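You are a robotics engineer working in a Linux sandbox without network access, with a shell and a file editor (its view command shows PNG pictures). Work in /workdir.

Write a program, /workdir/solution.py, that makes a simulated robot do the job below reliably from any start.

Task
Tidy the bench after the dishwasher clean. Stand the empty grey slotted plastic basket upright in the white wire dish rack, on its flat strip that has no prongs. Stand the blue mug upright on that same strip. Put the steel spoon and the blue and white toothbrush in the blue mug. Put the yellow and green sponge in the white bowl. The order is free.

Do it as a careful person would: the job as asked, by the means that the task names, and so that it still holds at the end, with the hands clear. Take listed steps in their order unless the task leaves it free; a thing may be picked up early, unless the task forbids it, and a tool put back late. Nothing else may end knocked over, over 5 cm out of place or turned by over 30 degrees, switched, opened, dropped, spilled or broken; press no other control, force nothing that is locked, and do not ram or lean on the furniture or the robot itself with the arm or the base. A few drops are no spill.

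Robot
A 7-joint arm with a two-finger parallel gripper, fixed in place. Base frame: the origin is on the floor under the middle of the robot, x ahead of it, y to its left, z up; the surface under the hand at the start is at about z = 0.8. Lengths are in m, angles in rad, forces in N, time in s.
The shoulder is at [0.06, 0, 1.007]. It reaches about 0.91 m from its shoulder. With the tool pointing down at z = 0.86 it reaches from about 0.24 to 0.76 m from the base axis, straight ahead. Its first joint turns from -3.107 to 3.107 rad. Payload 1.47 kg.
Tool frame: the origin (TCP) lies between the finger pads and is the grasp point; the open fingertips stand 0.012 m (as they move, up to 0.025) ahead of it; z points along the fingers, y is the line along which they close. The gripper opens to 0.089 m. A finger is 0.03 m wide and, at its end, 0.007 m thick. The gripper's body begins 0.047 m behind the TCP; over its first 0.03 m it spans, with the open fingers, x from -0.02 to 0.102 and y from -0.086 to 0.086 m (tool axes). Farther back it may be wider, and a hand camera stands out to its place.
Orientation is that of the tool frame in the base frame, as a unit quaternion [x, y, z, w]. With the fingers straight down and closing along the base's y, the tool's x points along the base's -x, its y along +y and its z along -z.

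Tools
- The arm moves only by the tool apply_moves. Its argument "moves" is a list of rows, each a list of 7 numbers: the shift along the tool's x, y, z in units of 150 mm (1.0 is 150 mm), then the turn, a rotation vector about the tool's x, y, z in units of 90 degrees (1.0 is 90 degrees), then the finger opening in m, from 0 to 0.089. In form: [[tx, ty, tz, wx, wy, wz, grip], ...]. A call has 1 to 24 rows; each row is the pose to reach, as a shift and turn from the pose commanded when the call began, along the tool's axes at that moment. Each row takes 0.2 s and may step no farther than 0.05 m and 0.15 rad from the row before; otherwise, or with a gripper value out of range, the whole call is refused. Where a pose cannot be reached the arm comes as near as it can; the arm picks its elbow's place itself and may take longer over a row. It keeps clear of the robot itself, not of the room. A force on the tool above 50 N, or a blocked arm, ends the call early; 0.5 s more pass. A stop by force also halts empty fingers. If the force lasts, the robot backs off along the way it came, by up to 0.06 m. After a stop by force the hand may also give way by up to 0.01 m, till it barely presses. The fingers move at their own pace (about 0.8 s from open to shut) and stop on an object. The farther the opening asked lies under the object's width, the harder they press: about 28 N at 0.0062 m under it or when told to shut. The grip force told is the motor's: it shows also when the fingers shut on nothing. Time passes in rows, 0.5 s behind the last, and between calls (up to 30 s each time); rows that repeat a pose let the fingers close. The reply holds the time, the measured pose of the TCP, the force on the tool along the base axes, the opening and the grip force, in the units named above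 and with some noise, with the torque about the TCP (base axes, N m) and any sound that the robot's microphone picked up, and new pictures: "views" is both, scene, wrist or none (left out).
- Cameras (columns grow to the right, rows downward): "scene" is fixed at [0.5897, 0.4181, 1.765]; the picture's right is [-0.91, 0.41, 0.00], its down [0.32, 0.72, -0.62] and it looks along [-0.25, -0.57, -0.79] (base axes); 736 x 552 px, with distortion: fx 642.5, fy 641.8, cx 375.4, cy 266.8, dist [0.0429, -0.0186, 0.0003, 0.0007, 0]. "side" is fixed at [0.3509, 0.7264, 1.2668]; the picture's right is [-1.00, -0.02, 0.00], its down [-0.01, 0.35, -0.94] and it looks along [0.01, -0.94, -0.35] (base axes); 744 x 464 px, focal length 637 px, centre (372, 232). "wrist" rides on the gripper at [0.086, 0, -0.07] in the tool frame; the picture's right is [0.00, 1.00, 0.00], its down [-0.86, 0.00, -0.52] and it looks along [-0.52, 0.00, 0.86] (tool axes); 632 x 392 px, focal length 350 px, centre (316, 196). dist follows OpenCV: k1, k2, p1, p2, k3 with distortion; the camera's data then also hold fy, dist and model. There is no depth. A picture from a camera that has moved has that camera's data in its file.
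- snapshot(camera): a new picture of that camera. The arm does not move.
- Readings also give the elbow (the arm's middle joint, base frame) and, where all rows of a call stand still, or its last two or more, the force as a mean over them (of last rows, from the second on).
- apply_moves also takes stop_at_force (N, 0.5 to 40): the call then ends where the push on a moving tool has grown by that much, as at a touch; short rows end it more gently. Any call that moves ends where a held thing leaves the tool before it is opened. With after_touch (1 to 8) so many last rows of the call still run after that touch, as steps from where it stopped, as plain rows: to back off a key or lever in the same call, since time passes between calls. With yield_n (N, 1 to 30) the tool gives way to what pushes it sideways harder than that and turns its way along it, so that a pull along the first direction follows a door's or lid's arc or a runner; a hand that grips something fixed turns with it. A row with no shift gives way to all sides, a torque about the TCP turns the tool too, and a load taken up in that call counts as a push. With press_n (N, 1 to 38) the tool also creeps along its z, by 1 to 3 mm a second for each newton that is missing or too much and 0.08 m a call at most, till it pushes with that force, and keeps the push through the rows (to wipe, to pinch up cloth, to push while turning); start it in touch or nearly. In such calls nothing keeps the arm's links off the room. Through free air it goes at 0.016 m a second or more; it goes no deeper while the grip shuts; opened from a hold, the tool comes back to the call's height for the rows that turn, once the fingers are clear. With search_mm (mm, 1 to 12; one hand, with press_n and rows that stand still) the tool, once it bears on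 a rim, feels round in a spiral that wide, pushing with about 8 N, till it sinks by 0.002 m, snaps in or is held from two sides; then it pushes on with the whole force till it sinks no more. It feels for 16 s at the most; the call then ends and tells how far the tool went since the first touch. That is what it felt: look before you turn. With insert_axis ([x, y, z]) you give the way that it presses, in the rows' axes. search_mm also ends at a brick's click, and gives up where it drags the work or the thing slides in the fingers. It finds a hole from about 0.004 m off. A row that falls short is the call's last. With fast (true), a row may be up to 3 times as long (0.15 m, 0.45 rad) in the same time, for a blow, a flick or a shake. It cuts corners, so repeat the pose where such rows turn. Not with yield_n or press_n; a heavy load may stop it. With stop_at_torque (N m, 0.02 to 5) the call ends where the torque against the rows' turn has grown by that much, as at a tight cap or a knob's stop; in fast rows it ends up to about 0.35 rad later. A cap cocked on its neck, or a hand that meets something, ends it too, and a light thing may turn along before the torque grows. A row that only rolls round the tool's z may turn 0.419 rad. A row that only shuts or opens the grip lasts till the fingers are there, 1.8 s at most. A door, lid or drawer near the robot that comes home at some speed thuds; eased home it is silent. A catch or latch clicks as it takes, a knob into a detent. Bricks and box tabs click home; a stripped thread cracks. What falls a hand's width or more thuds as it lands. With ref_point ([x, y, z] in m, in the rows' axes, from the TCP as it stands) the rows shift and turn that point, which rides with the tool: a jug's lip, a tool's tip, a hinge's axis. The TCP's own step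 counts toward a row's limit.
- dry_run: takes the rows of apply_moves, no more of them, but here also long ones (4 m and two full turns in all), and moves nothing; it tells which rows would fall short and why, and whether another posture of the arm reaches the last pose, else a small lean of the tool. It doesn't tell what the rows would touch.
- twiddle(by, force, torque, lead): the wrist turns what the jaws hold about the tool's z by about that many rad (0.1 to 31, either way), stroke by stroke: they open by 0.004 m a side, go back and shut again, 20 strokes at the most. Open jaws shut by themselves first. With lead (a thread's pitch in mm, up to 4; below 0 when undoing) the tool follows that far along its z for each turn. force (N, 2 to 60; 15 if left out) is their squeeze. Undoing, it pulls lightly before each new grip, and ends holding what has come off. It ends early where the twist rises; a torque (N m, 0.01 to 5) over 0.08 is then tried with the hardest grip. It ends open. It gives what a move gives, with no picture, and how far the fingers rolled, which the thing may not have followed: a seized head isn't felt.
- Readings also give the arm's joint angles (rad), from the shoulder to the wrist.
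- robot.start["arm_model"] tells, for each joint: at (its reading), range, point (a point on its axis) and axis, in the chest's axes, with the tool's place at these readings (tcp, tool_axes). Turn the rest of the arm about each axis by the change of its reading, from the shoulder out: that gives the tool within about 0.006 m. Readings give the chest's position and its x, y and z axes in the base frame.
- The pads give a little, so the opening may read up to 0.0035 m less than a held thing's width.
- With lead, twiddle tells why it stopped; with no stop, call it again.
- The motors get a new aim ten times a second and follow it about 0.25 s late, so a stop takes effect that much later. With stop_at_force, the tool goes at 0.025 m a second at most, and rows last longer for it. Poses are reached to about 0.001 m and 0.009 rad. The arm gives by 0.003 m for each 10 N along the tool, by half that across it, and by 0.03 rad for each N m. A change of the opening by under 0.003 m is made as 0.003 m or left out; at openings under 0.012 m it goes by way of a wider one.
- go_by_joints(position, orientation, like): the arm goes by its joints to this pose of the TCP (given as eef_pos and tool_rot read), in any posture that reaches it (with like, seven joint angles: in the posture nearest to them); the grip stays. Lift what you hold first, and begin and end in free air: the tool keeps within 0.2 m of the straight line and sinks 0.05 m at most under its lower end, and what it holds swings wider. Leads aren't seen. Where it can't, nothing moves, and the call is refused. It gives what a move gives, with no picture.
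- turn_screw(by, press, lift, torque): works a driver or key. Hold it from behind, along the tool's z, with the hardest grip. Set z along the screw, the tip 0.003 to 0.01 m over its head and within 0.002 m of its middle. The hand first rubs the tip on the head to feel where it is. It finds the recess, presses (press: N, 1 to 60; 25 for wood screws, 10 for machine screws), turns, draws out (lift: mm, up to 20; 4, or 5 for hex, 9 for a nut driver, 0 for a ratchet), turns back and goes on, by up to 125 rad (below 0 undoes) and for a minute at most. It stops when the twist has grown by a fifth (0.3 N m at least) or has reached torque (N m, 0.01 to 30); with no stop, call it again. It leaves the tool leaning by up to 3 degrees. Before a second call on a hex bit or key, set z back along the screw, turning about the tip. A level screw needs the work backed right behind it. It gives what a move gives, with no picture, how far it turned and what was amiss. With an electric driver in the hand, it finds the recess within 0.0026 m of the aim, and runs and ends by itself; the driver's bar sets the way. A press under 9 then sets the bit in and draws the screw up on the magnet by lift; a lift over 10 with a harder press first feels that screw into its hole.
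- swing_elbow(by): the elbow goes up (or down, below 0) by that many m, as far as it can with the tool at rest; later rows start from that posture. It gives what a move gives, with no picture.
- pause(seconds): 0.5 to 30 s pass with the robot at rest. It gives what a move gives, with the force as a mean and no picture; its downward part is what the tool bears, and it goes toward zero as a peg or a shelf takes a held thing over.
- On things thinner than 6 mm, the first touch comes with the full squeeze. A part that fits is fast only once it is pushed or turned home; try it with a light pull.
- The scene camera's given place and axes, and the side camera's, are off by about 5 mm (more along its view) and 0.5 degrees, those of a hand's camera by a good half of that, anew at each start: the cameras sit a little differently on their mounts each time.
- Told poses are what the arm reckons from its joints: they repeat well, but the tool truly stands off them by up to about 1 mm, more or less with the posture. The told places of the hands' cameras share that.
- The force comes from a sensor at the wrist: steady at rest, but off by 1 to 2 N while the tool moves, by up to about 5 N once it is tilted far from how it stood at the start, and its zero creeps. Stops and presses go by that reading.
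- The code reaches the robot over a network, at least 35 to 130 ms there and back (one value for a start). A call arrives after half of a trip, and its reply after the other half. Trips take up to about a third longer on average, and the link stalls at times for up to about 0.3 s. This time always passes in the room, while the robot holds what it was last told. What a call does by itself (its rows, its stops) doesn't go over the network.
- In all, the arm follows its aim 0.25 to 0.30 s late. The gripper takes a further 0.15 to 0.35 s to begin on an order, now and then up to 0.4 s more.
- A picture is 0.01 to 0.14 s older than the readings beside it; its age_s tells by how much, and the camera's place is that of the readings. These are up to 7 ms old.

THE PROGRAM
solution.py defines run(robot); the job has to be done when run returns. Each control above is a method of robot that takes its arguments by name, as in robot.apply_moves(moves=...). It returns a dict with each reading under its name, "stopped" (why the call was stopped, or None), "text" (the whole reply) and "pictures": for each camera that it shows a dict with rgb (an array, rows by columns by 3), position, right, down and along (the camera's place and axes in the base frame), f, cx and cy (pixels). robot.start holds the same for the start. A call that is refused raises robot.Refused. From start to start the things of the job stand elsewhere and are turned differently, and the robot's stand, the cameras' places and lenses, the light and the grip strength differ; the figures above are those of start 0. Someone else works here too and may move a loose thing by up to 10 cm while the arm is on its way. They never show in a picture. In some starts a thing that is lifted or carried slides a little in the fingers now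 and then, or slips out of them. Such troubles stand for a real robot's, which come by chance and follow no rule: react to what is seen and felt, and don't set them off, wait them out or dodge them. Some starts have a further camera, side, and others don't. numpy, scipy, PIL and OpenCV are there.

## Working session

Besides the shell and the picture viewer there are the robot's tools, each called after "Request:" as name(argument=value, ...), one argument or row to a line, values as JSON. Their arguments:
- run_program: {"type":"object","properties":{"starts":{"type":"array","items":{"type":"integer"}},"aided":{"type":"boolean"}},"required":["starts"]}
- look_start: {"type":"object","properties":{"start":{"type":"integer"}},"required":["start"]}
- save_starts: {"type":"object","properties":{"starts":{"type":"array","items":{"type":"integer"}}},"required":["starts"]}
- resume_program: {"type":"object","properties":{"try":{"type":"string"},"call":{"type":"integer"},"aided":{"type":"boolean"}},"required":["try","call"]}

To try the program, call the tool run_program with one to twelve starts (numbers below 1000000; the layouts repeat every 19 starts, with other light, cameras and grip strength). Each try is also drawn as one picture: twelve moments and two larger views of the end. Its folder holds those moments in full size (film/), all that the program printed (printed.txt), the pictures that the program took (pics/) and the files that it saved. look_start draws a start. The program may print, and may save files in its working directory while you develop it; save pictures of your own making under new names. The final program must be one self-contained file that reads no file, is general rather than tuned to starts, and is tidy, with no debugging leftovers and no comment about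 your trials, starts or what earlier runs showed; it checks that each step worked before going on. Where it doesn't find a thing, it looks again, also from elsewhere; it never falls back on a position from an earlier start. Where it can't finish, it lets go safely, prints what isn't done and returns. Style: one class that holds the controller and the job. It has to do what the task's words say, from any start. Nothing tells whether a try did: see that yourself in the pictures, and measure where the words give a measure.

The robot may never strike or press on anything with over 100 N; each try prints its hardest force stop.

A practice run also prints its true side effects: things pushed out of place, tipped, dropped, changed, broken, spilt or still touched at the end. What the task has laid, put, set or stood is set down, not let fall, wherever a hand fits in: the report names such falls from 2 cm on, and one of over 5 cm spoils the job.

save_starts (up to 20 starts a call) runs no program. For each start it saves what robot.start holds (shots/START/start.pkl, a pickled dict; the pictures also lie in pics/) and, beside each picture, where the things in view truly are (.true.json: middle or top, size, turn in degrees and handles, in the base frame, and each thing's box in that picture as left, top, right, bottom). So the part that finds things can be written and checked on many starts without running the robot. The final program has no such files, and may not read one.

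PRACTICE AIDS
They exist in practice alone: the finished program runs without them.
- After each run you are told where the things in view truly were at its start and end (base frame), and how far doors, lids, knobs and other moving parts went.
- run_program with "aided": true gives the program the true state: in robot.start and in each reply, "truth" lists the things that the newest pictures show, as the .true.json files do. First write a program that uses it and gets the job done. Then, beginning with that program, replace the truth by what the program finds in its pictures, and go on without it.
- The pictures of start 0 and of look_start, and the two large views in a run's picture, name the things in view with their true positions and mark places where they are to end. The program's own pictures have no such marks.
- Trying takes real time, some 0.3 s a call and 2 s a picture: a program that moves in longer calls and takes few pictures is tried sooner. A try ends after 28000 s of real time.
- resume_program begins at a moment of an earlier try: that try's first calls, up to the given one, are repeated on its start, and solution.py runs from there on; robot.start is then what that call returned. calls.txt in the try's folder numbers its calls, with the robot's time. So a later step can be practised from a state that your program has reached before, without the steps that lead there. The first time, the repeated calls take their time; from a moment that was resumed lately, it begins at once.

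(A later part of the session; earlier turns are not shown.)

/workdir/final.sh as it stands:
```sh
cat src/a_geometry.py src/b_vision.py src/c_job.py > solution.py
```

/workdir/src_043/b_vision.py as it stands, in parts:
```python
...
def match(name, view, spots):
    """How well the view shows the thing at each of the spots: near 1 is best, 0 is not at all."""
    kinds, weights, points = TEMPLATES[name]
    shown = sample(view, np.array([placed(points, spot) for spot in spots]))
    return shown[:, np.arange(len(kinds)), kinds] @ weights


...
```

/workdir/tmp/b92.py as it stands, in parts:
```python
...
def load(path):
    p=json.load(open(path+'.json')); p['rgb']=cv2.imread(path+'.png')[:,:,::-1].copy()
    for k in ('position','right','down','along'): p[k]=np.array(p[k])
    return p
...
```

View /workdir/runs/043_start114/film.png

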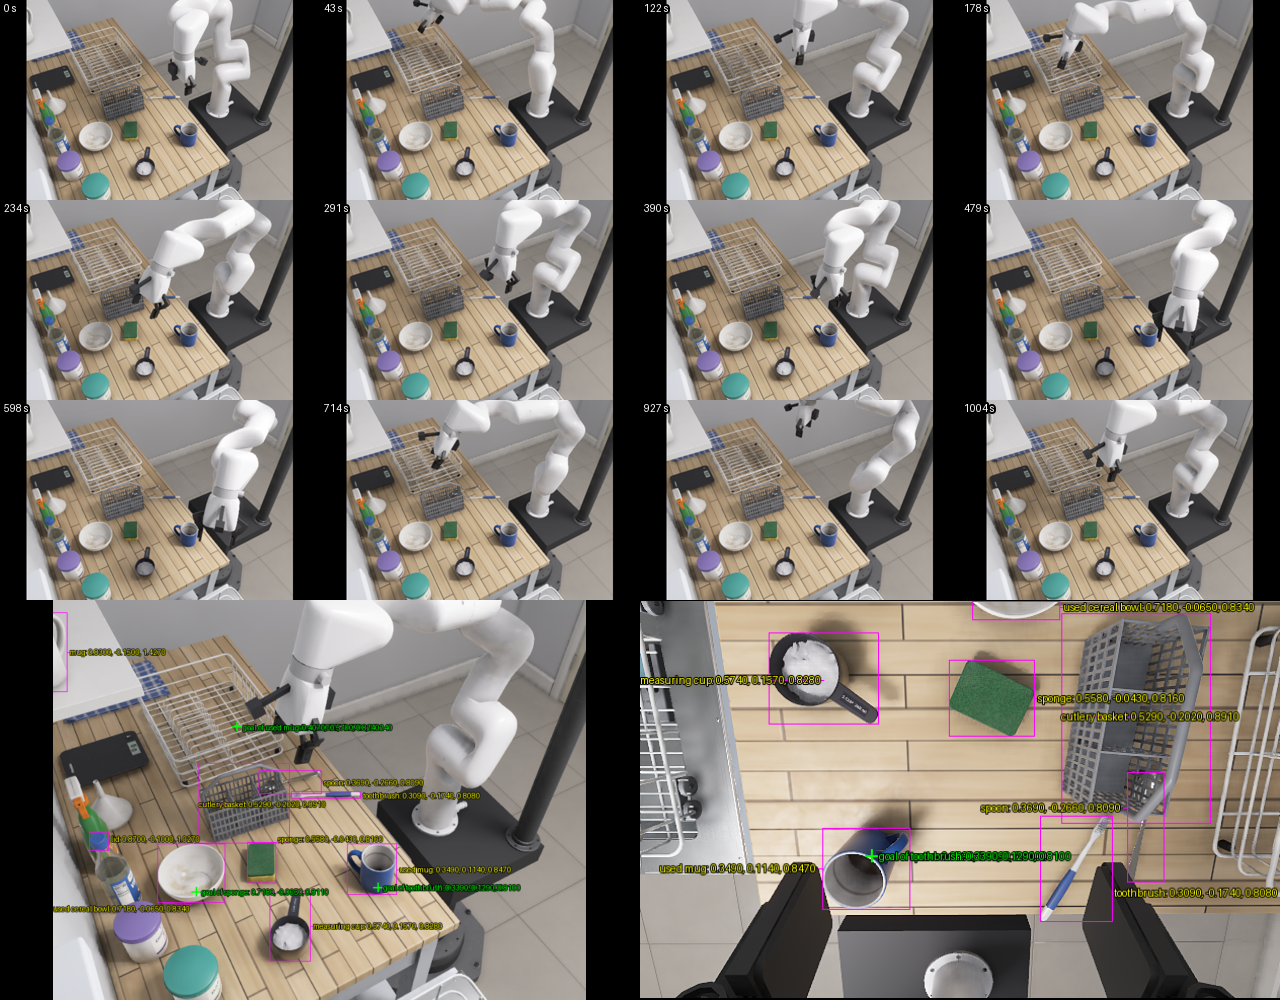

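View /workdir/runs/043_start115/film.png

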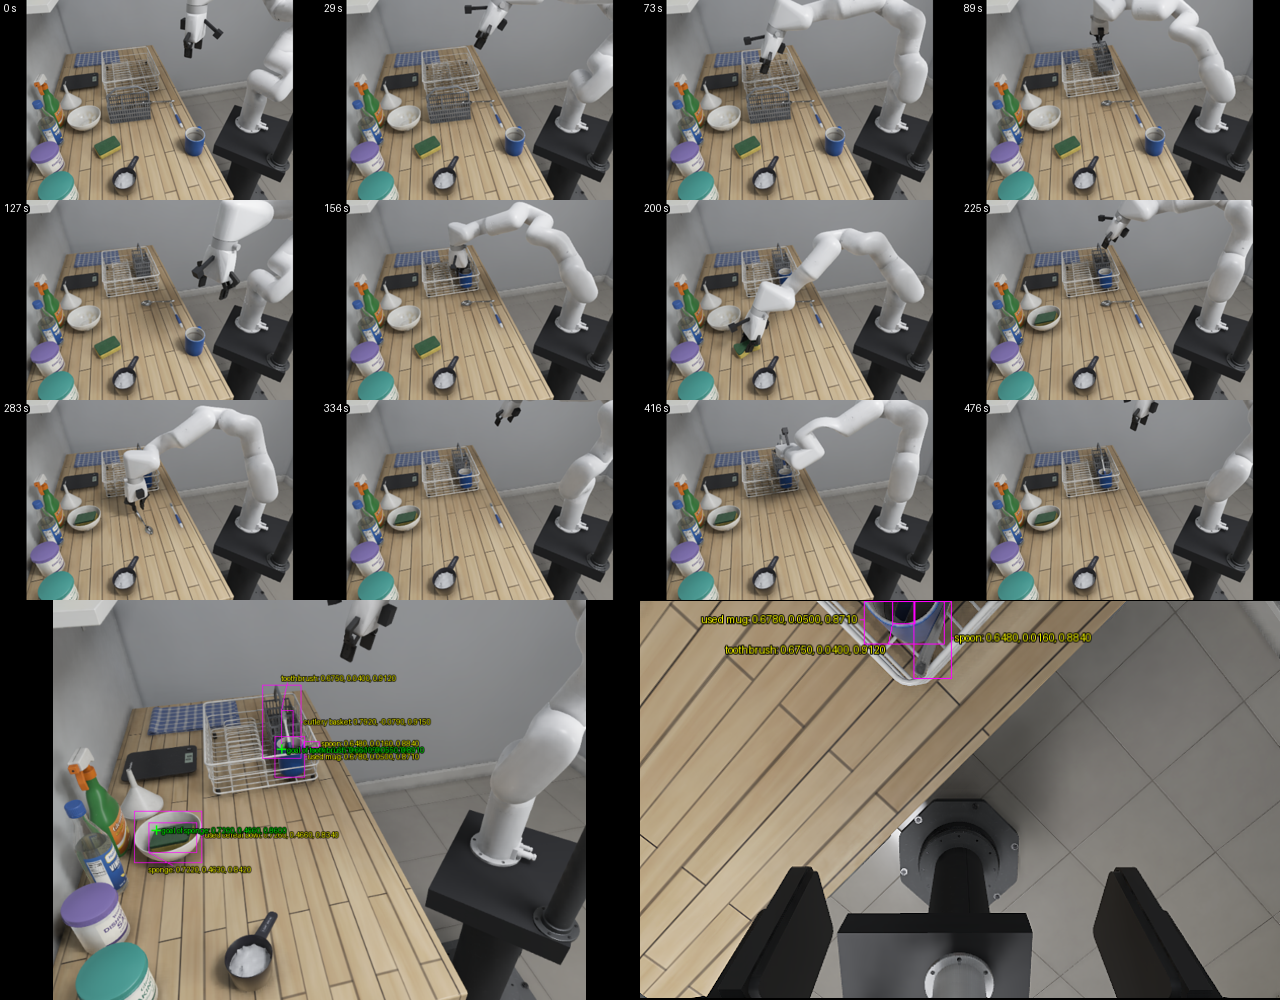

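```bash
cd /workdir && ls runs/043_start114 runs/043_start114/pics | head -30; ls runs/043_start115/pics | tr '\n' ' '; grep -c pause runs/043_*/calls.txt; head -12 runs/043_start114/calls.txt | cut -c1-200
```

```text
runs/043_start114:
calls.txt
film
film.png
pics
printed.txt
solution.py

runs/043_start114/pics:
000_scene.json
000_scene.png
000_side.json
000_side.png
000_wrist.json
000_wrist.png
007_wrist.json
007_wrist.png
008_scene.json
008_scene.png
012_wrist.json
012_wrist.png
013_side.json
013_side.png
018_wrist.json
018_wrist.png
023_wrist.json
023_wrist.png
028_wrist.json
028_wrist.png
034_wrist.json
000_scene.json 000_scene.png 000_side.json 000_side.png 000_wrist.json 000_wrist.png 003_scene.json 003_scene.png 004_side.json 004_side.png 010_wrist.json 010_wrist.png 014_wrist.json 014_wrist.png 019_wrist.json 019_wrist.png 022_wrist.json 022_wrist.png 026_wrist.json 026_wrist.png 029_wrist.json 029_wrist.png 045_wrist.json 045_wrist.png 049_wrist.json 049_wrist.png 052_wrist.json 052_wrist.png 057_wrist.json 057_wrist.png 060_wrist.json 060_wrist.png 063_wrist.json 063_wrist.png 080_wrist.json 080_wrist.png 084_wrist.json 084_wrist.png 088_wrist.json 088_wrist.png 091_wrist.json 091_wrist.png 095_wrist.json 095_wrist.png 097_wrist.json 097_wrist.png 102_wrist.json 102_wrist.png 110_wrist.json 110_wrist.png 113_wrist.json 113_wrist.png 118_wrist.json 118_wrist.png 119_scene.json 119_scene.png 122_wrist.json 122_wrist.png 127_wrist.json 127_wrist.png 129_wrist.json 129_wrist.png 143_wrist.json 143_wrist.png 146_wrist.json 146_wrist.png 149_wrist.json 149_wrist.png 152_wrist.json 152_wrist.png 155_wrist.json 155_wrist.png 171_wrist.json 171_wrist.png 172_scene.json 172_scene.png 173_side.json 173_side.png 177_wrist.json 177_wrist.png 183_wrist.json 183_wrist.png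 186_wrist.json 186_wrist.png 190_wrist.json 190_wrist.png 196_wrist.json 196_wrist.png 200_wrist.json 200_wrist.png 204_wrist.json 204_wrist.png 209_wrist.json 209_wrist.png 213_wrist.json 213_wrist.png 217_wrist.json 217_wrist.png 221_wrist.json 221_wrist.png 225_wrist.json 225_wrist.png 227_wrist.json 227_wrist.png 234_wrist.json 234_wrist.png 245_wrist.json 245_wrist.png 249_wrist.json 249_wrist.png 252_wrist.json 252_wrist.png 255_wrist.json 255_wrist.png 258_wrist.json 258_wrist.png 263_wrist.json 263_wrist.png 266_wrist.json 266_wrist.png 269_wrist.json 269_wrist.png 272_wrist.json 272_wrist.png runs/043_start109/calls.txt:0
runs/043_start110/calls.txt:0
runs/043_start111/calls.txt:0
runs/043_start112/calls.txt:0
runs/043_start113/calls.txt:0
runs/043_start114/calls.txt:0
runs/043_start115/calls.txt:1
runs/043_start116/calls.txt:0
runs/043_start117/calls.txt:0
runs/043_start118/calls.txt:0
runs/043_start119/calls.txt:0
runs/043_start120/calls.txt:0
1 17.6 s go_by_joints
2 22.6 s apply_moves
3 24.1 s go_by_joints
4 24.9 s apply_moves
5 25.0 s snapshot
6 30.3 s snapshot
7 43.5 s apply_moves
8 44.3 s apply_moves
9 44.3 s snapshot
10 49.8 s snapshot
11 65.0 s apply_moves
12 65.8 s apply_moves
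```

```bash
cd /workdir && cat > tmp/sheet.py <<'E'
import sys,cv2,numpy as np
out,d,*ns=sys.argv[1:]
ims=[]
for n in ns:
    im=cv2.resize(cv2.imread(f'{d}/pics/{n}.png'),(632,392)); cv2.putText(im,n,(5,20),0,.7,(0,255,255),2); ims.append(im)
while len(ims)%2: ims.append(ims[0]*0)
cv2.imwrite(out,np.vstack([np.hstack(ims[i:i+2]) for i in range(0,len(ims),2)]))
E
python3 tmp/sheet.py tmp/s114.png runs/043_start114 000_scene 000_side 000_wrist 007_wrist 012_wrist 018_wrist
python3 tmp/sheet.py tmp/s115.png runs/043_start115 000_scene 010_wrist 014_wrist 019_wrist 143_wrist 149_wrist 171_wrist 177_wrist
sed -n 125,200p runs/043_start115/calls.txt | tr '\n' ';'
```

```text
125 278.0 s apply_moves;126 279.7 s apply_moves;127 279.8 s snapshot;128 283.3 s apply_moves;129 283.4 s snapshot;130 286.1 s apply_moves;131 288.3 s apply_moves;132 290.1 s apply_moves;133 295.6 s apply_moves;134 296.8 s apply_moves;135 297.6 s apply_moves;136 300.7 s apply_moves;137 304.3 s apply_moves;138 305.9 s apply_moves;139 307.8 s apply_moves;140 310.2 s apply_moves;141 312.0 s apply_moves;142 314.5 s apply_moves;143 315.3 s apply_moves;144 315.4 s snapshot;145 315.7 s snapshot;146 316.1 s snapshot;147 321.5 s apply_moves;148 322.8 s go_by_joints;149 323.6 s apply_moves;150 323.7 s snapshot;151 330.1 s apply_moves;152 331.6 s apply_moves;153 333.7 s go_by_joints;154 334.5 s apply_moves;155 334.6 s snapshot;156 338.0 s apply_moves;157 339.6 s apply_moves;158 339.7 s snapshot;159 343.9 s apply_moves;160 345.1 s go_by_joints;161 345.9 s apply_moves;162 346.1 s snapshot;163 352.4 s apply_moves;164 354.1 s apply_moves;165 355.9 s go_by_joints;166 356.7 s apply_moves;167 356.8 s snapshot;168 361.2 s apply_moves;169 362.7 s go_by_joints;170 363.5 s apply_moves;171 363.6 s snapshot;172 365.9 s apply_moves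;173 367.1 s go_by_joints;174 367.9 s apply_moves;175 368.0 s snapshot;176 371.2 s apply_moves;177 372.8 s go_by_joints;178 373.6 s apply_moves;179 373.7 s snapshot;180 377.9 s apply_moves;181 379.8 s go_by_joints;182 380.7 s apply_moves;183 380.8 s snapshot;184 385.1 s apply_moves;185 387.2 s go_by_joints;186 388.0 s apply_moves;187 388.1 s snapshot;188 391.7 s apply_moves;189 392.6 s apply_moves;190 392.7 s snapshot;191 397.2 s apply_moves;192 398.5 s go_by_joints;193 400.2 s apply_moves;194 400.3 s snapshot;195 404.0 s apply_moves;196 404.1 s snapshot;197 406.7 s apply_moves;198 408.6 s apply_moves;199 410.5 s apply_moves;200 415.9 s apply_moves;
```

View /workdir/tmp/s114.png

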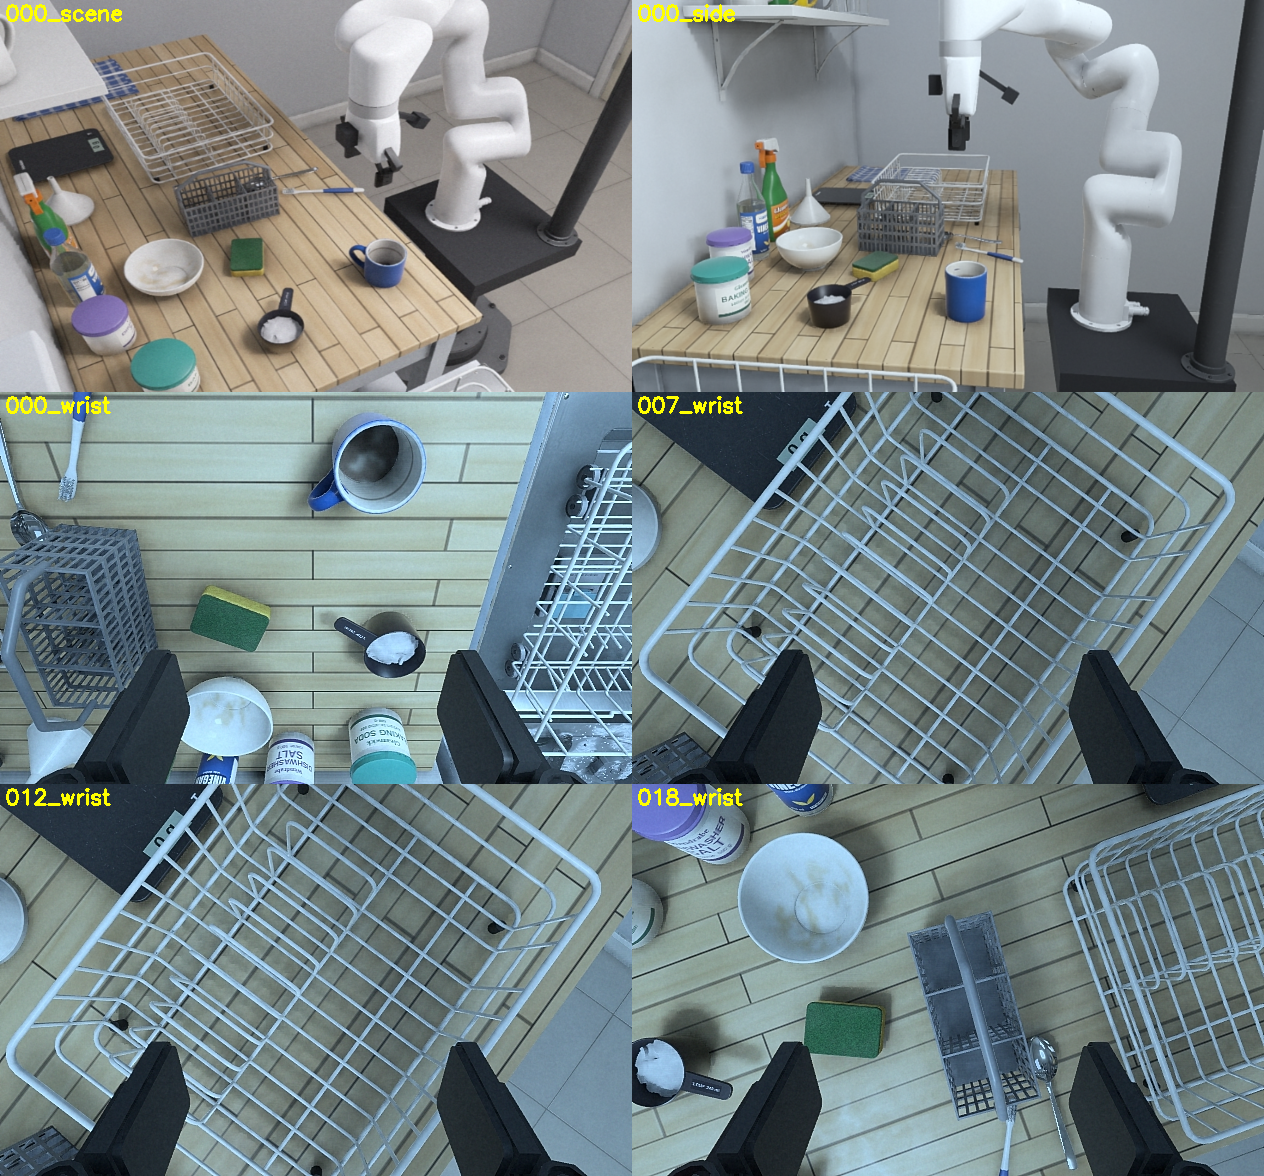

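View /workdir/tmp/s115.png

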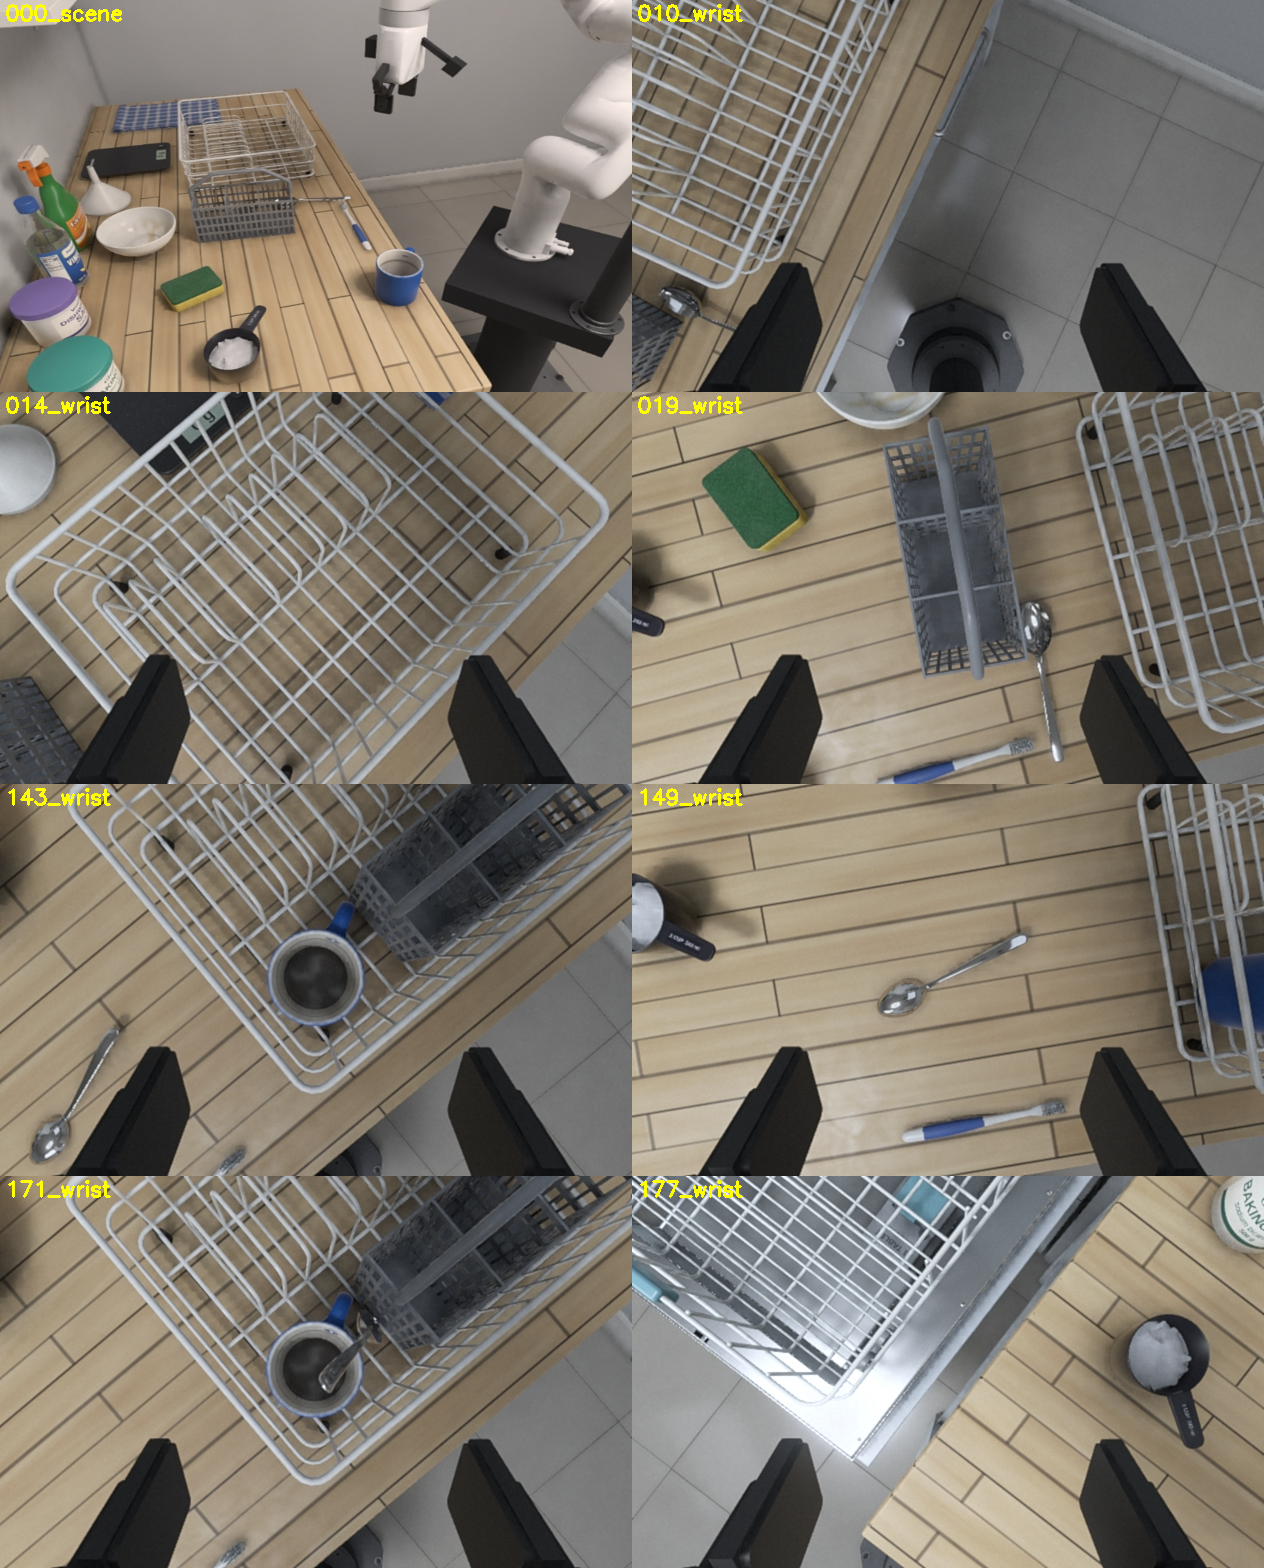

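```bash
cd /workdir && cat > solution.py <<'E'
import numpy as np, pickle
from scipy.spatial.transform import Rotation
def run(robot):
    s = robot.start
    R = Rotation.from_quat(s['tool_rot']).as_matrix()
    print(s['eef_pos'], s['gripper_width'], s['grip_force'], s['moment'], s['wrist_force'])
    for c in ('wrist', 'scene', 'side'):
        r = robot.snapshot(camera=c)
        for t in r['truth']:
            if t['name'] == 'spoon': print(c, ((np.array(t['centre']) - s['eef_pos']) @ R).round(4), t)
E
sed -n 100,136p runs/043_start115/calls.txt | tr '\n' ';'; grep -h "seat spoon" runs/0[34]*/debug.txt | sed -E 's/.*seat spoon //' | cut -c1-90 | sort | awk 'NR%1==0' | head -100
```

```text
100 228.7 s snapshot;101 234.8 s apply_moves;102 236.2 s go_by_joints;103 237.8 s apply_moves;104 237.9 s snapshot;105 241.7 s apply_moves;106 241.8 s snapshot;107 244.4 s apply_moves;108 246.4 s apply_moves;109 248.2 s apply_moves;110 253.1 s apply_moves;111 254.7 s pause;112 256.3 s apply_moves;113 258.1 s apply_moves;114 260.4 s apply_moves;115 264.4 s apply_moves;116 266.0 s go_by_joints;117 266.8 s apply_moves;118 266.9 s snapshot;119 270.3 s apply_moves;120 271.1 s apply_moves;121 271.2 s snapshot;122 273.1 s apply_moves;123 273.9 s apply_moves;124 274.0 s snapshot;125 278.0 s apply_moves;126 279.7 s apply_moves;127 279.8 s snapshot;128 283.3 s apply_moves;129 283.4 s snapshot;130 286.1 s apply_moves;131 288.3 s apply_moves;132 290.1 s apply_moves;133 295.6 s apply_moves;134 296.8 s apply_moves;135 297.6 s apply_moves;136 300.7 s apply_moves;0mm 0deg true (array([-0.029, -0.   ,  0.015]), 81) 0.0103
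0mm 0deg true (array([-0.029, -0.   ,  0.018]), 81) 0.0108
0mm 0deg true (array([-0.03 ,  0.001,  0.017]), 81) 0.0104
0mm 0deg true (array([-0.031, -0.   ,  0.016]), 82) 0.0108
0mm 0deg true (array([-0.031, -0.   ,  0.017]), 81) 0.0107
0mm 0deg true (array([-0.031, -0.   ,  0.017]), 81) 0.0109
0mm 0deg true (array([-0.031, -0.001,  0.016]), 81) 0.0104
0mm 0deg true (array([-0.031, -0.001,  0.016]), 82) 0.0109
0mm 0deg true (array([-0.031, -0.001,  0.019]), 83) 0.0108
0mm 0deg true (array([-0.031, -0.002,  0.015]), 81) 0.0109
0mm 0deg true (array([-0.032, -0.   ,  0.017]), 81) 0.0108
0mm 0deg true (array([-0.032, -0.001,  0.016]), 82) 0.0106
0mm 0deg true (array([-0.033,  0.   ,  0.016]), 81) 0.0107
0mm 0deg true (array([-0.034, -0.   ,  0.017]), 81) 0.0109
0mm 0deg true (array([-0.034, -0.001,  0.016]), 82) 0.0108
0mm 0deg true (array([-0.035,  0.   ,  0.017]), 81) 0.0109
0mm 0deg true (array([-0.035, -0.001,  0.016]), 81) 0.0108
0mm 0deg true (array([-0.036,  0.   ,  0.016]), 81) 0.0108
0mm 0deg true (array([-0.036, -0.   ,  0.016]), 81) 0.0107
0mm 0deg true (array([-0.036, -0.   ,  0.016]), 81) 0.0109
0mm 0deg true (array([-0.037,  0.   ,  0.016]), 81) 0.0108
0mm 0deg true (array([-0.037, -0.   ,  0.016]), 81) 0.011
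0mm 0deg true (array([-0.037, -0.   ,  0.016]), 81) 0.0112
0mm 0deg true (array([-0.037, -0.001,  0.016]), 82) 0.0109
0mm 0deg true (array([-0.037, -0.001,  0.017]), 81) 0.0113
0mm 0deg true (array([-0.039, -0.   ,  0.017]), 82) 0.0109
0mm 0deg true (array([-0.039, -0.001,  0.016]), 81) 0.0112
0mm 0deg true (array([-0.039, -0.001,  0.017]), 81) 0.0112
0mm 0deg true (array([-0.04 ,  0.001,  0.016]), 81) 0.0113
0mm 0deg true (array([-0.04 , -0.001,  0.016]), 81) 0.0112
0mm 0deg true (array([-0.041,  0.   ,  0.017]), 81) 0.0112
0mm 0deg true (array([-0.042,  0.   ,  0.016]), 81) 0.0111
0mm 0deg true (array([-0.047, -0.   ,  0.015]), 98) 0.0115
0mm 0deg true (array([-0.052,  0.001,  0.015]), 98) 0.0116
0mm 3deg true (array([-0.026, -0.006,  0.007]), 100) 0.0026
0mm 3deg true (array([-0.035, -0.004,  0.015]), 99) 0.003
0mm 3deg true (array([-0.036, -0.004,  0.016]), 99) 0.0029
0mm 3deg true (array([-0.037,  0.004,  0.018]), 99) 0.0029
0mm 3deg true (array([-0.037, -0.003,  0.015]), 99) 0.0029
0mm 3deg true (array([-0.038,  0.004,  0.02 ]), 99) 0.0027
0mm 3deg true (array([-0.038, -0.004,  0.015]), 99) 0.0026
0mm 3deg true (array([-0.038, -0.004,  0.024]), 99) 0.0029
```

Request:
resume_program(
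  try="043_start115",
  call=134,
  aided=true,
)

```text
start 115: the program ran to its end; ended at 297 s after 3 calls; force stops 0; side effects: soda spoon is still touched; picture: runs/044_start115/film.png
truly, at the start (base frame, m): cutlery basket middle [0.587, 0.302, 0.891], turned -50.0 degrees; drainer top [0.761, -0.044, 0.824], turned -45.0 degrees; used mug middle [0.22, 0.321, 0.847], turned -85.0 degrees; spoon middle [0.52, 0.144, 0.809], turned 41.0 degrees; toothbrush middle [0.386, 0.184, 0.808], turned -44.0 degrees; sponge middle [0.534, 0.523, 0.816]; used cereal bowl middle [0.726, 0.466, 0.834], turned -45.0 degrees
truly, at the end (base frame, m): cutlery basket middle [0.792, -0.078, 0.915], turned -135.0 degrees; used mug middle [0.678, 0.049, 0.871], turned -19.0 degrees; spoon middle [0.693, 0.021, 1.045], turned -45.0 degrees; toothbrush middle [0.386, 0.184, 0.808], turned -44.0 degrees; sponge middle [0.722, 0.463, 0.842]; used cereal bowl middle [0.726, 0.466, 0.834], turned -45.0 degrees; dish rack middle [0.82, 0.014, 0.863], turned -45.0 degrees
truly, parts that move: kitchen scale tare button slides from 0 (shut) to 2 (open) mm: -0 at the start, -0 to -0 on the way, -0 at the end; spray bottle trigger turns from 0 (shut) to 20 (open) degrees: -0 at the start, -0 to -0 on the way, -0 at the end; left bench drawer slides from 0 (shut) to 420 (open) mm: 0 at the start, 0 to 0 on the way, 0 at the end; right bench drawer slides from 0 (shut) to 420 (open) mm: 0 at the start, 0 to 0 on the way, 0 at the end
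[0.6615, 0.0523, 1.0961] 0.012 28.0 [0.05, 0.01, 0.11] [-1.1, 0.1, 0.2]
wrist [-0.0425 -0.0002  0.0527] {'name': 'spoon', 'centre': [0.693, 0.021, 1.045], 'size': [0.189, 0.039, 0.018], 'yaw': -45.0, 'tilt': 70, 'foot_top_z': [0.953, 1.137], 'handles': [[0.687, 0.027, 1.07]]}
scene [-0.0425 -0.0002  0.0527] {'name': 'spoon', 'centre': [0.693, 0.021, 1.045], 'size': [0.189, 0.039, 0.018], 'yaw': -45.0, 'tilt': 70, 'foot_top_z': [0.953, 1.137], 'handles': [[0.687, 0.027, 1.07]]}
side [-0.0425 -0.0002  0.0527] {'name': 'spoon', 'centre': [0.693, 0.021, 1.045], 'size': [0.189, 0.039, 0.018], 'yaw': -45.0, 'tilt': 70, 'foot_top_z': [0.952, 1.137], 'handles': [[0.687, 0.027, 1.069]]}
```

```bash
cd /workdir && sh final.sh && ls -d runs/044* && ls runs/044*/pics
```

```text
runs/044_start115
163_wrist.json
163_wrist.png
164_scene.json
164_scene.png
165_side.json
165_side.png
```

```bash
cd /workdir && python3 tmp/sheet.py tmp/s115.png runs/044_start115 163_wrist 164_scene 165_side && python3 tmp/sheet.py tmp/s115b.png runs/043_start115 152_wrist 155_wrist && python3 -c "
import cv2,numpy as np
cv2.imwrite('tmp/s115.png',np.vstack([cv2.imread('tmp/s115b.png'),cv2.imread('tmp/s115.png')]))"
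```

```text
(no output)
```

View /workdir/tmp/s115.png

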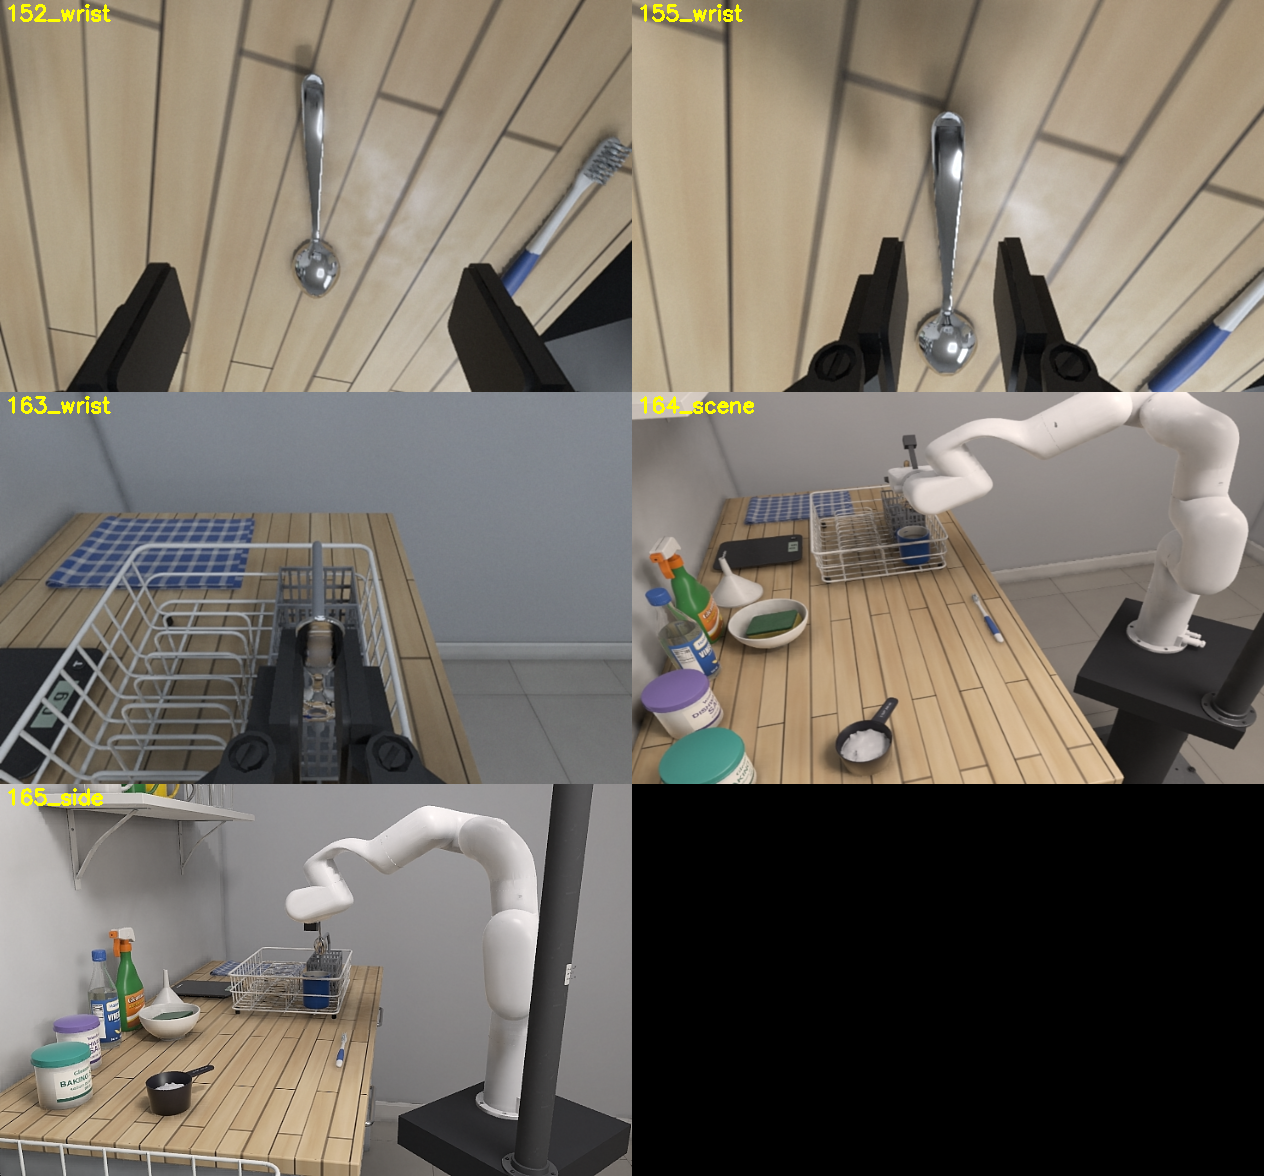

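```bash
cd /workdir && cat > tmp/widths.py <<'E'
import pickle,glob,re,os,numpy as np
for d in sorted(glob.glob('runs/0[234]*')):
    if not os.path.exists(d+'/log.pkl') or not os.path.exists(d+'/debug.txt'): continue
    L=open(d+'/debug.txt').read().splitlines()
    if not any('grip spoon' in l for l in L): continue
    try: st,log=pickle.load(open(d+'/log.pkl','rb'))
    except Exception: continue
    g=None
    for l in L:
        m=re.match(r'\[(\d+) t',l)
        if not m: continue
        i=int(m.group(1))
        if 'grip spoon' in l: g=i; seat=''; si=None
        elif 'seat spoon' in l: seat=l.split('true')[-1][8:40]; si=i
        elif g and ('release spoon' in l or 'TROUBLE' in l):
            w=[('|' if k+1==si else '')+f"{r['gripper_width']*1000:.1f}" for k,(n,a,r) in list(enumerate(log))[g-1:i] if 'gripper_width' in r and n!='snapshot']
            print(d[5:],' '.join(w),seat,'SLIP' if 'TROUBLE' in l else ''); g=None
E
python3 tmp/widths.py | cut -c1-130
```

```text
022_start37 10.9 2.6 0.0  SLIP
022_start37 11.2 11.2 |11.2 11.2 11.2 11.2 11.2 [-0.036, -0.001,  0.017]), 81) 0 
022_start58 10.9 9.1 0.0  SLIP
022_start58 11.2 11.2 |2.8 2.8 2.8 2.8 2.8 [-0.042, -0.004,  0.014]), 99) 0 
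022_start65 10.8 10.8 |10.8 10.8 10.8 10.8 10.8 [-0.035,  0.   ,  0.016]), 81) 0 
022_start66 11.2 11.2 |11.2 11.2 11.2 11.2 11.2 [-0.041,  0.001,  0.016]), 81) 0 
022_start67 11.1 2.7 |2.7 2.7 2.7 2.7 2.7 [-0.039, -0.003,  0.02 ]), 99) 0 
022_start68 10.9 10.9 |10.9 10.9 10.9 10.9 10.9 [-0.034, -0.001,  0.016]), 81) 0 
022_start69 10.8 10.8 |10.8 10.8 10.8 10.8 10.8 [-0.035, -0.001,  0.016]), 81) 0 
022_start70 11.2 11.2 |11.2 11.2 11.2 11.2 11.2 [-0.04 ,  0.001,  0.016]), 81) 0 
022_start72 11.2 11.2 |11.2 11.2 11.2 11.2 10.8 [-0.037,  0.   ,  0.016]), 81) 0 
022_start73 10.9 0.0  SLIP
022_start73 10.9 0.0  SLIP
022_start73 10.9 0.0  SLIP
022_start73 10.9 10.9 |10.9 10.9 10.9 10.9 10.9 [-0.031,  0.001,  0.016]), 80) 0 
022_start74 10.9 10.9 |10.9 10.9 10.9 10.9 10.9 [-0.034, -0.   ,  0.016]), 81) 0 
022_start75 10.6 10.6 |10.6 10.6 10.6 10.6 10.6 [-0.036,  0.001,  0.016]), 81) 0 
030_start72 11.2 10.8 |10.8 10.8 10.8 10.8 10.8 [-0.037,  0.   ,  0.016]), 81) 0 
030_start73 10.9 10.9 |10.9 10.9 10.9 10.9 10.9 [-0.031, -0.   ,  0.017]), 81) 0 
030_start76 10.7 10.7 |10.7 10.7 10.7 10.7 10.5 [-0.031, -0.   ,  0.017]), 81) 0 
030_start77 11.2 11.2 |11.2 11.2 11.2 11.2 11.2 [-0.039, -0.001,  0.017]), 81) 0 
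030_start78 10.8 10.8 |10.8 10.8 10.8 10.8 10.8 [-0.034, -0.001,  0.016]), 82) 0 
030_start79 10.9 10.9 |10.9 10.9 10.9 10.9 10.9 [-0.031, -0.002,  0.015]), 81) 0 
030_start80 10.8 10.8 |10.8 10.8 10.8 10.8 10.8 [-0.035, -0.001,  0.016]), 81) 0 
030_start81 11.2 11.2 |10.9 10.9 10.9 10.9 10.9 [-0.039, -0.   ,  0.017]), 82) 0 
030_start82 10.3 10.3 |10.3 10.3 10.3 10.3 10.3 [-0.029, -0.   ,  0.015]), 81) 0 
030_start83 11.0 11.0 |11.0 11.0 11.0 11.0 10.6 [-0.037, -0.   ,  0.016]), 81) 0 
030_start84 11.2 11.2 |11.2 11.2 11.2 11.2 10.9 [-0.037, -0.   ,  0.016]), 81) 0 
030_start85 11.1 0.0  SLIP
030_start85 11.1 2.7 |2.7 2.7 2.7 2.7 2.7 [-0.038,  0.004,  0.02 ]), 99) 0 
036_start1007 10.8 10.8 |10.8 10.8 10.8 10.8 10.8 [-0.032, -0.   ,  0.017]), 81) 0 
036_start1013 10.8 2.9 |2.9 2.9 2.9 2.9 2.9 [-0.036, -0.004,  0.016]), 99) 0 
036_start1032 10.8 10.8 |10.8 10.8 10.8 10.8 10.4 [-0.031, -0.   ,  0.016]), 82) 0 
036_start1046 10.8 10.8 |10.8 10.8 10.8 10.8 10.8 [-0.036,  0.   ,  0.016]), 81) 0 
036_start1049 10.7 10.7 |10.7 10.7 2.7 2.7 2.7 [-0.036, -0.   ,  0.016]), 81) 0 
036_start1051 10.8 10.8 0.0  SLIP
036_start1051 6.7 6.7 6.7 6.7 6.7  
036_start1051 11.5 11.5 |11.5 11.5 11.5 11.5 [-0.047, -0.   ,  0.015]), 98) 0 
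036_start1060 10.9 10.9 |10.9 10.9 10.9 10.9 10.9 [-0.031, -0.001,  0.016]), 82) 0 
036_start1066 11.2 2.6 |2.6 2.6 2.6 2.6 2.6 [-0.038, -0.004,  0.015]), 99) 0 
036_start1068 10.9 0.0  SLIP
036_start1068 10.9 10.9 |10.9 10.9 10.9 10.9 10.9 [-0.037, -0.001,  0.016]), 82) 0 
036_start1073 10.4 10.4 |10.4 10.4 10.4 10.4 10.4 [-0.031, -0.001,  0.016]), 81) 0 
036_start92 10.9 10.9 0.0  SLIP
036_start92 6.9 6.9 6.9 6.9 6.9 6.9  
036_start92 11.6 11.6 |11.6 11.6 11.6 11.6 [-0.052,  0.001,  0.015]), 98) 0 
036_start94 11.2 2.9 |2.9 2.9 2.9 2.9 2.9 [-0.038, -0.004,  0.024]), 99) 0 
037_start100 10.7 0.0 0.0  SLIP
037_start100 10.7 3.0 0.0 0.0  SLIP
037_start100 10.7 3.0 |3.0 3.0 3.0 3.0 3.0 [-0.035, -0.004,  0.015]), 99) 0 
037_start101 10.8 2.9 |2.9 2.9 2.9 2.9 2.9 [-0.037, -0.003,  0.015]), 99) 0 
037_start102 10.9 10.9 |10.9 10.9 10.9 10.9 10.9 [-0.034, -0.   ,  0.017]), 81) 0 
037_start103 9.9 2.6 |2.6 2.6 2.6 2.6 2.6 [-0.026, -0.006,  0.007]), 100)  
037_start104 10.9 0.0 0.0  SLIP
037_start104 10.9 0.0 0.0  SLIP
037_start104 10.9 10.9 |10.9 10.9 10.9 10.9 10.9 [-0.036, -0.   ,  0.016]), 81) 0 
037_start105 11.1 11.1 |11.1 11.1 11.1 2.7 2.7 [-0.042,  0.   ,  0.016]), 81) 0 
037_start106 10.4 10.4 |10.4 10.4 10.4 10.4 10.4 [-0.03 ,  0.001,  0.017]), 81) 0 
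037_start1060 10.9 10.9 |10.6 10.6 10.6 10.6 10.6 [-0.032, -0.001,  0.016]), 82) 0 
037_start107 10.8 0.0 0.0  SLIP
037_start107 10.8 10.8 |10.8 10.8 10.8 10.8 10.8 [-0.031, -0.001,  0.019]), 83) 0 
037_start108 10.8 10.8 0.0 0.0  SLIP
037_start108 6.8 6.8 6.8 6.8 6.8 6.8  
037_start108 11.2 10.8 |10.8 10.8 10.8 10.8 10.8 [-0.029, -0.   ,  0.018]), 81) 0 
037_start98 11.2 11.2 |11.2 11.2 11.2 11.2 11.2 [-0.041,  0.   ,  0.017]), 81) 0 
037_start99 11.3 11.3 |11.3 11.3 11.3 11.3 11.3 [-0.04 ,  0.001,  0.016]), 81) 0 
041_start11 10.8 3.6 3.6 3.6 3.6 3.6  
041_start11 10.8 2.9 2.9 |2.9 2.9 2.9 2.9 2.9 [-0.037,  0.004,  0.018]), 99) 0 
041_start2 10.9 10.9 |10.9 10.9 10.9 10.9 10.9 [-0.035,  0.   ,  0.017]), 81) 0 
041_start5 11.2 |11.2 11.2 11.2 11.2 11.2 [-0.039, -0.001,  0.016]), 81) 0 
042_start14 11.3 11.3 |11.3 11.3 11.3 11.3 11.3 [-0.037, -0.001,  0.017]), 81) 0 
042_start5 11.2 11.2 |11.2 11.2 11.2 11.2 11.2 [-0.04 , -0.001,  0.016]), 81) 0 
042_start9 10.5 0.0 0.0  SLIP
042_start9 10.7 10.7 0.0 0.0  SLIP
042_start9 9.2 9.2 9.2 9.2 9.2 9.2  
042_start9 10.7 10.7 |10.7 10.7 10.7 10.7 10.7 [-0.033,  0.   ,  0.016]), 81) 0 
```

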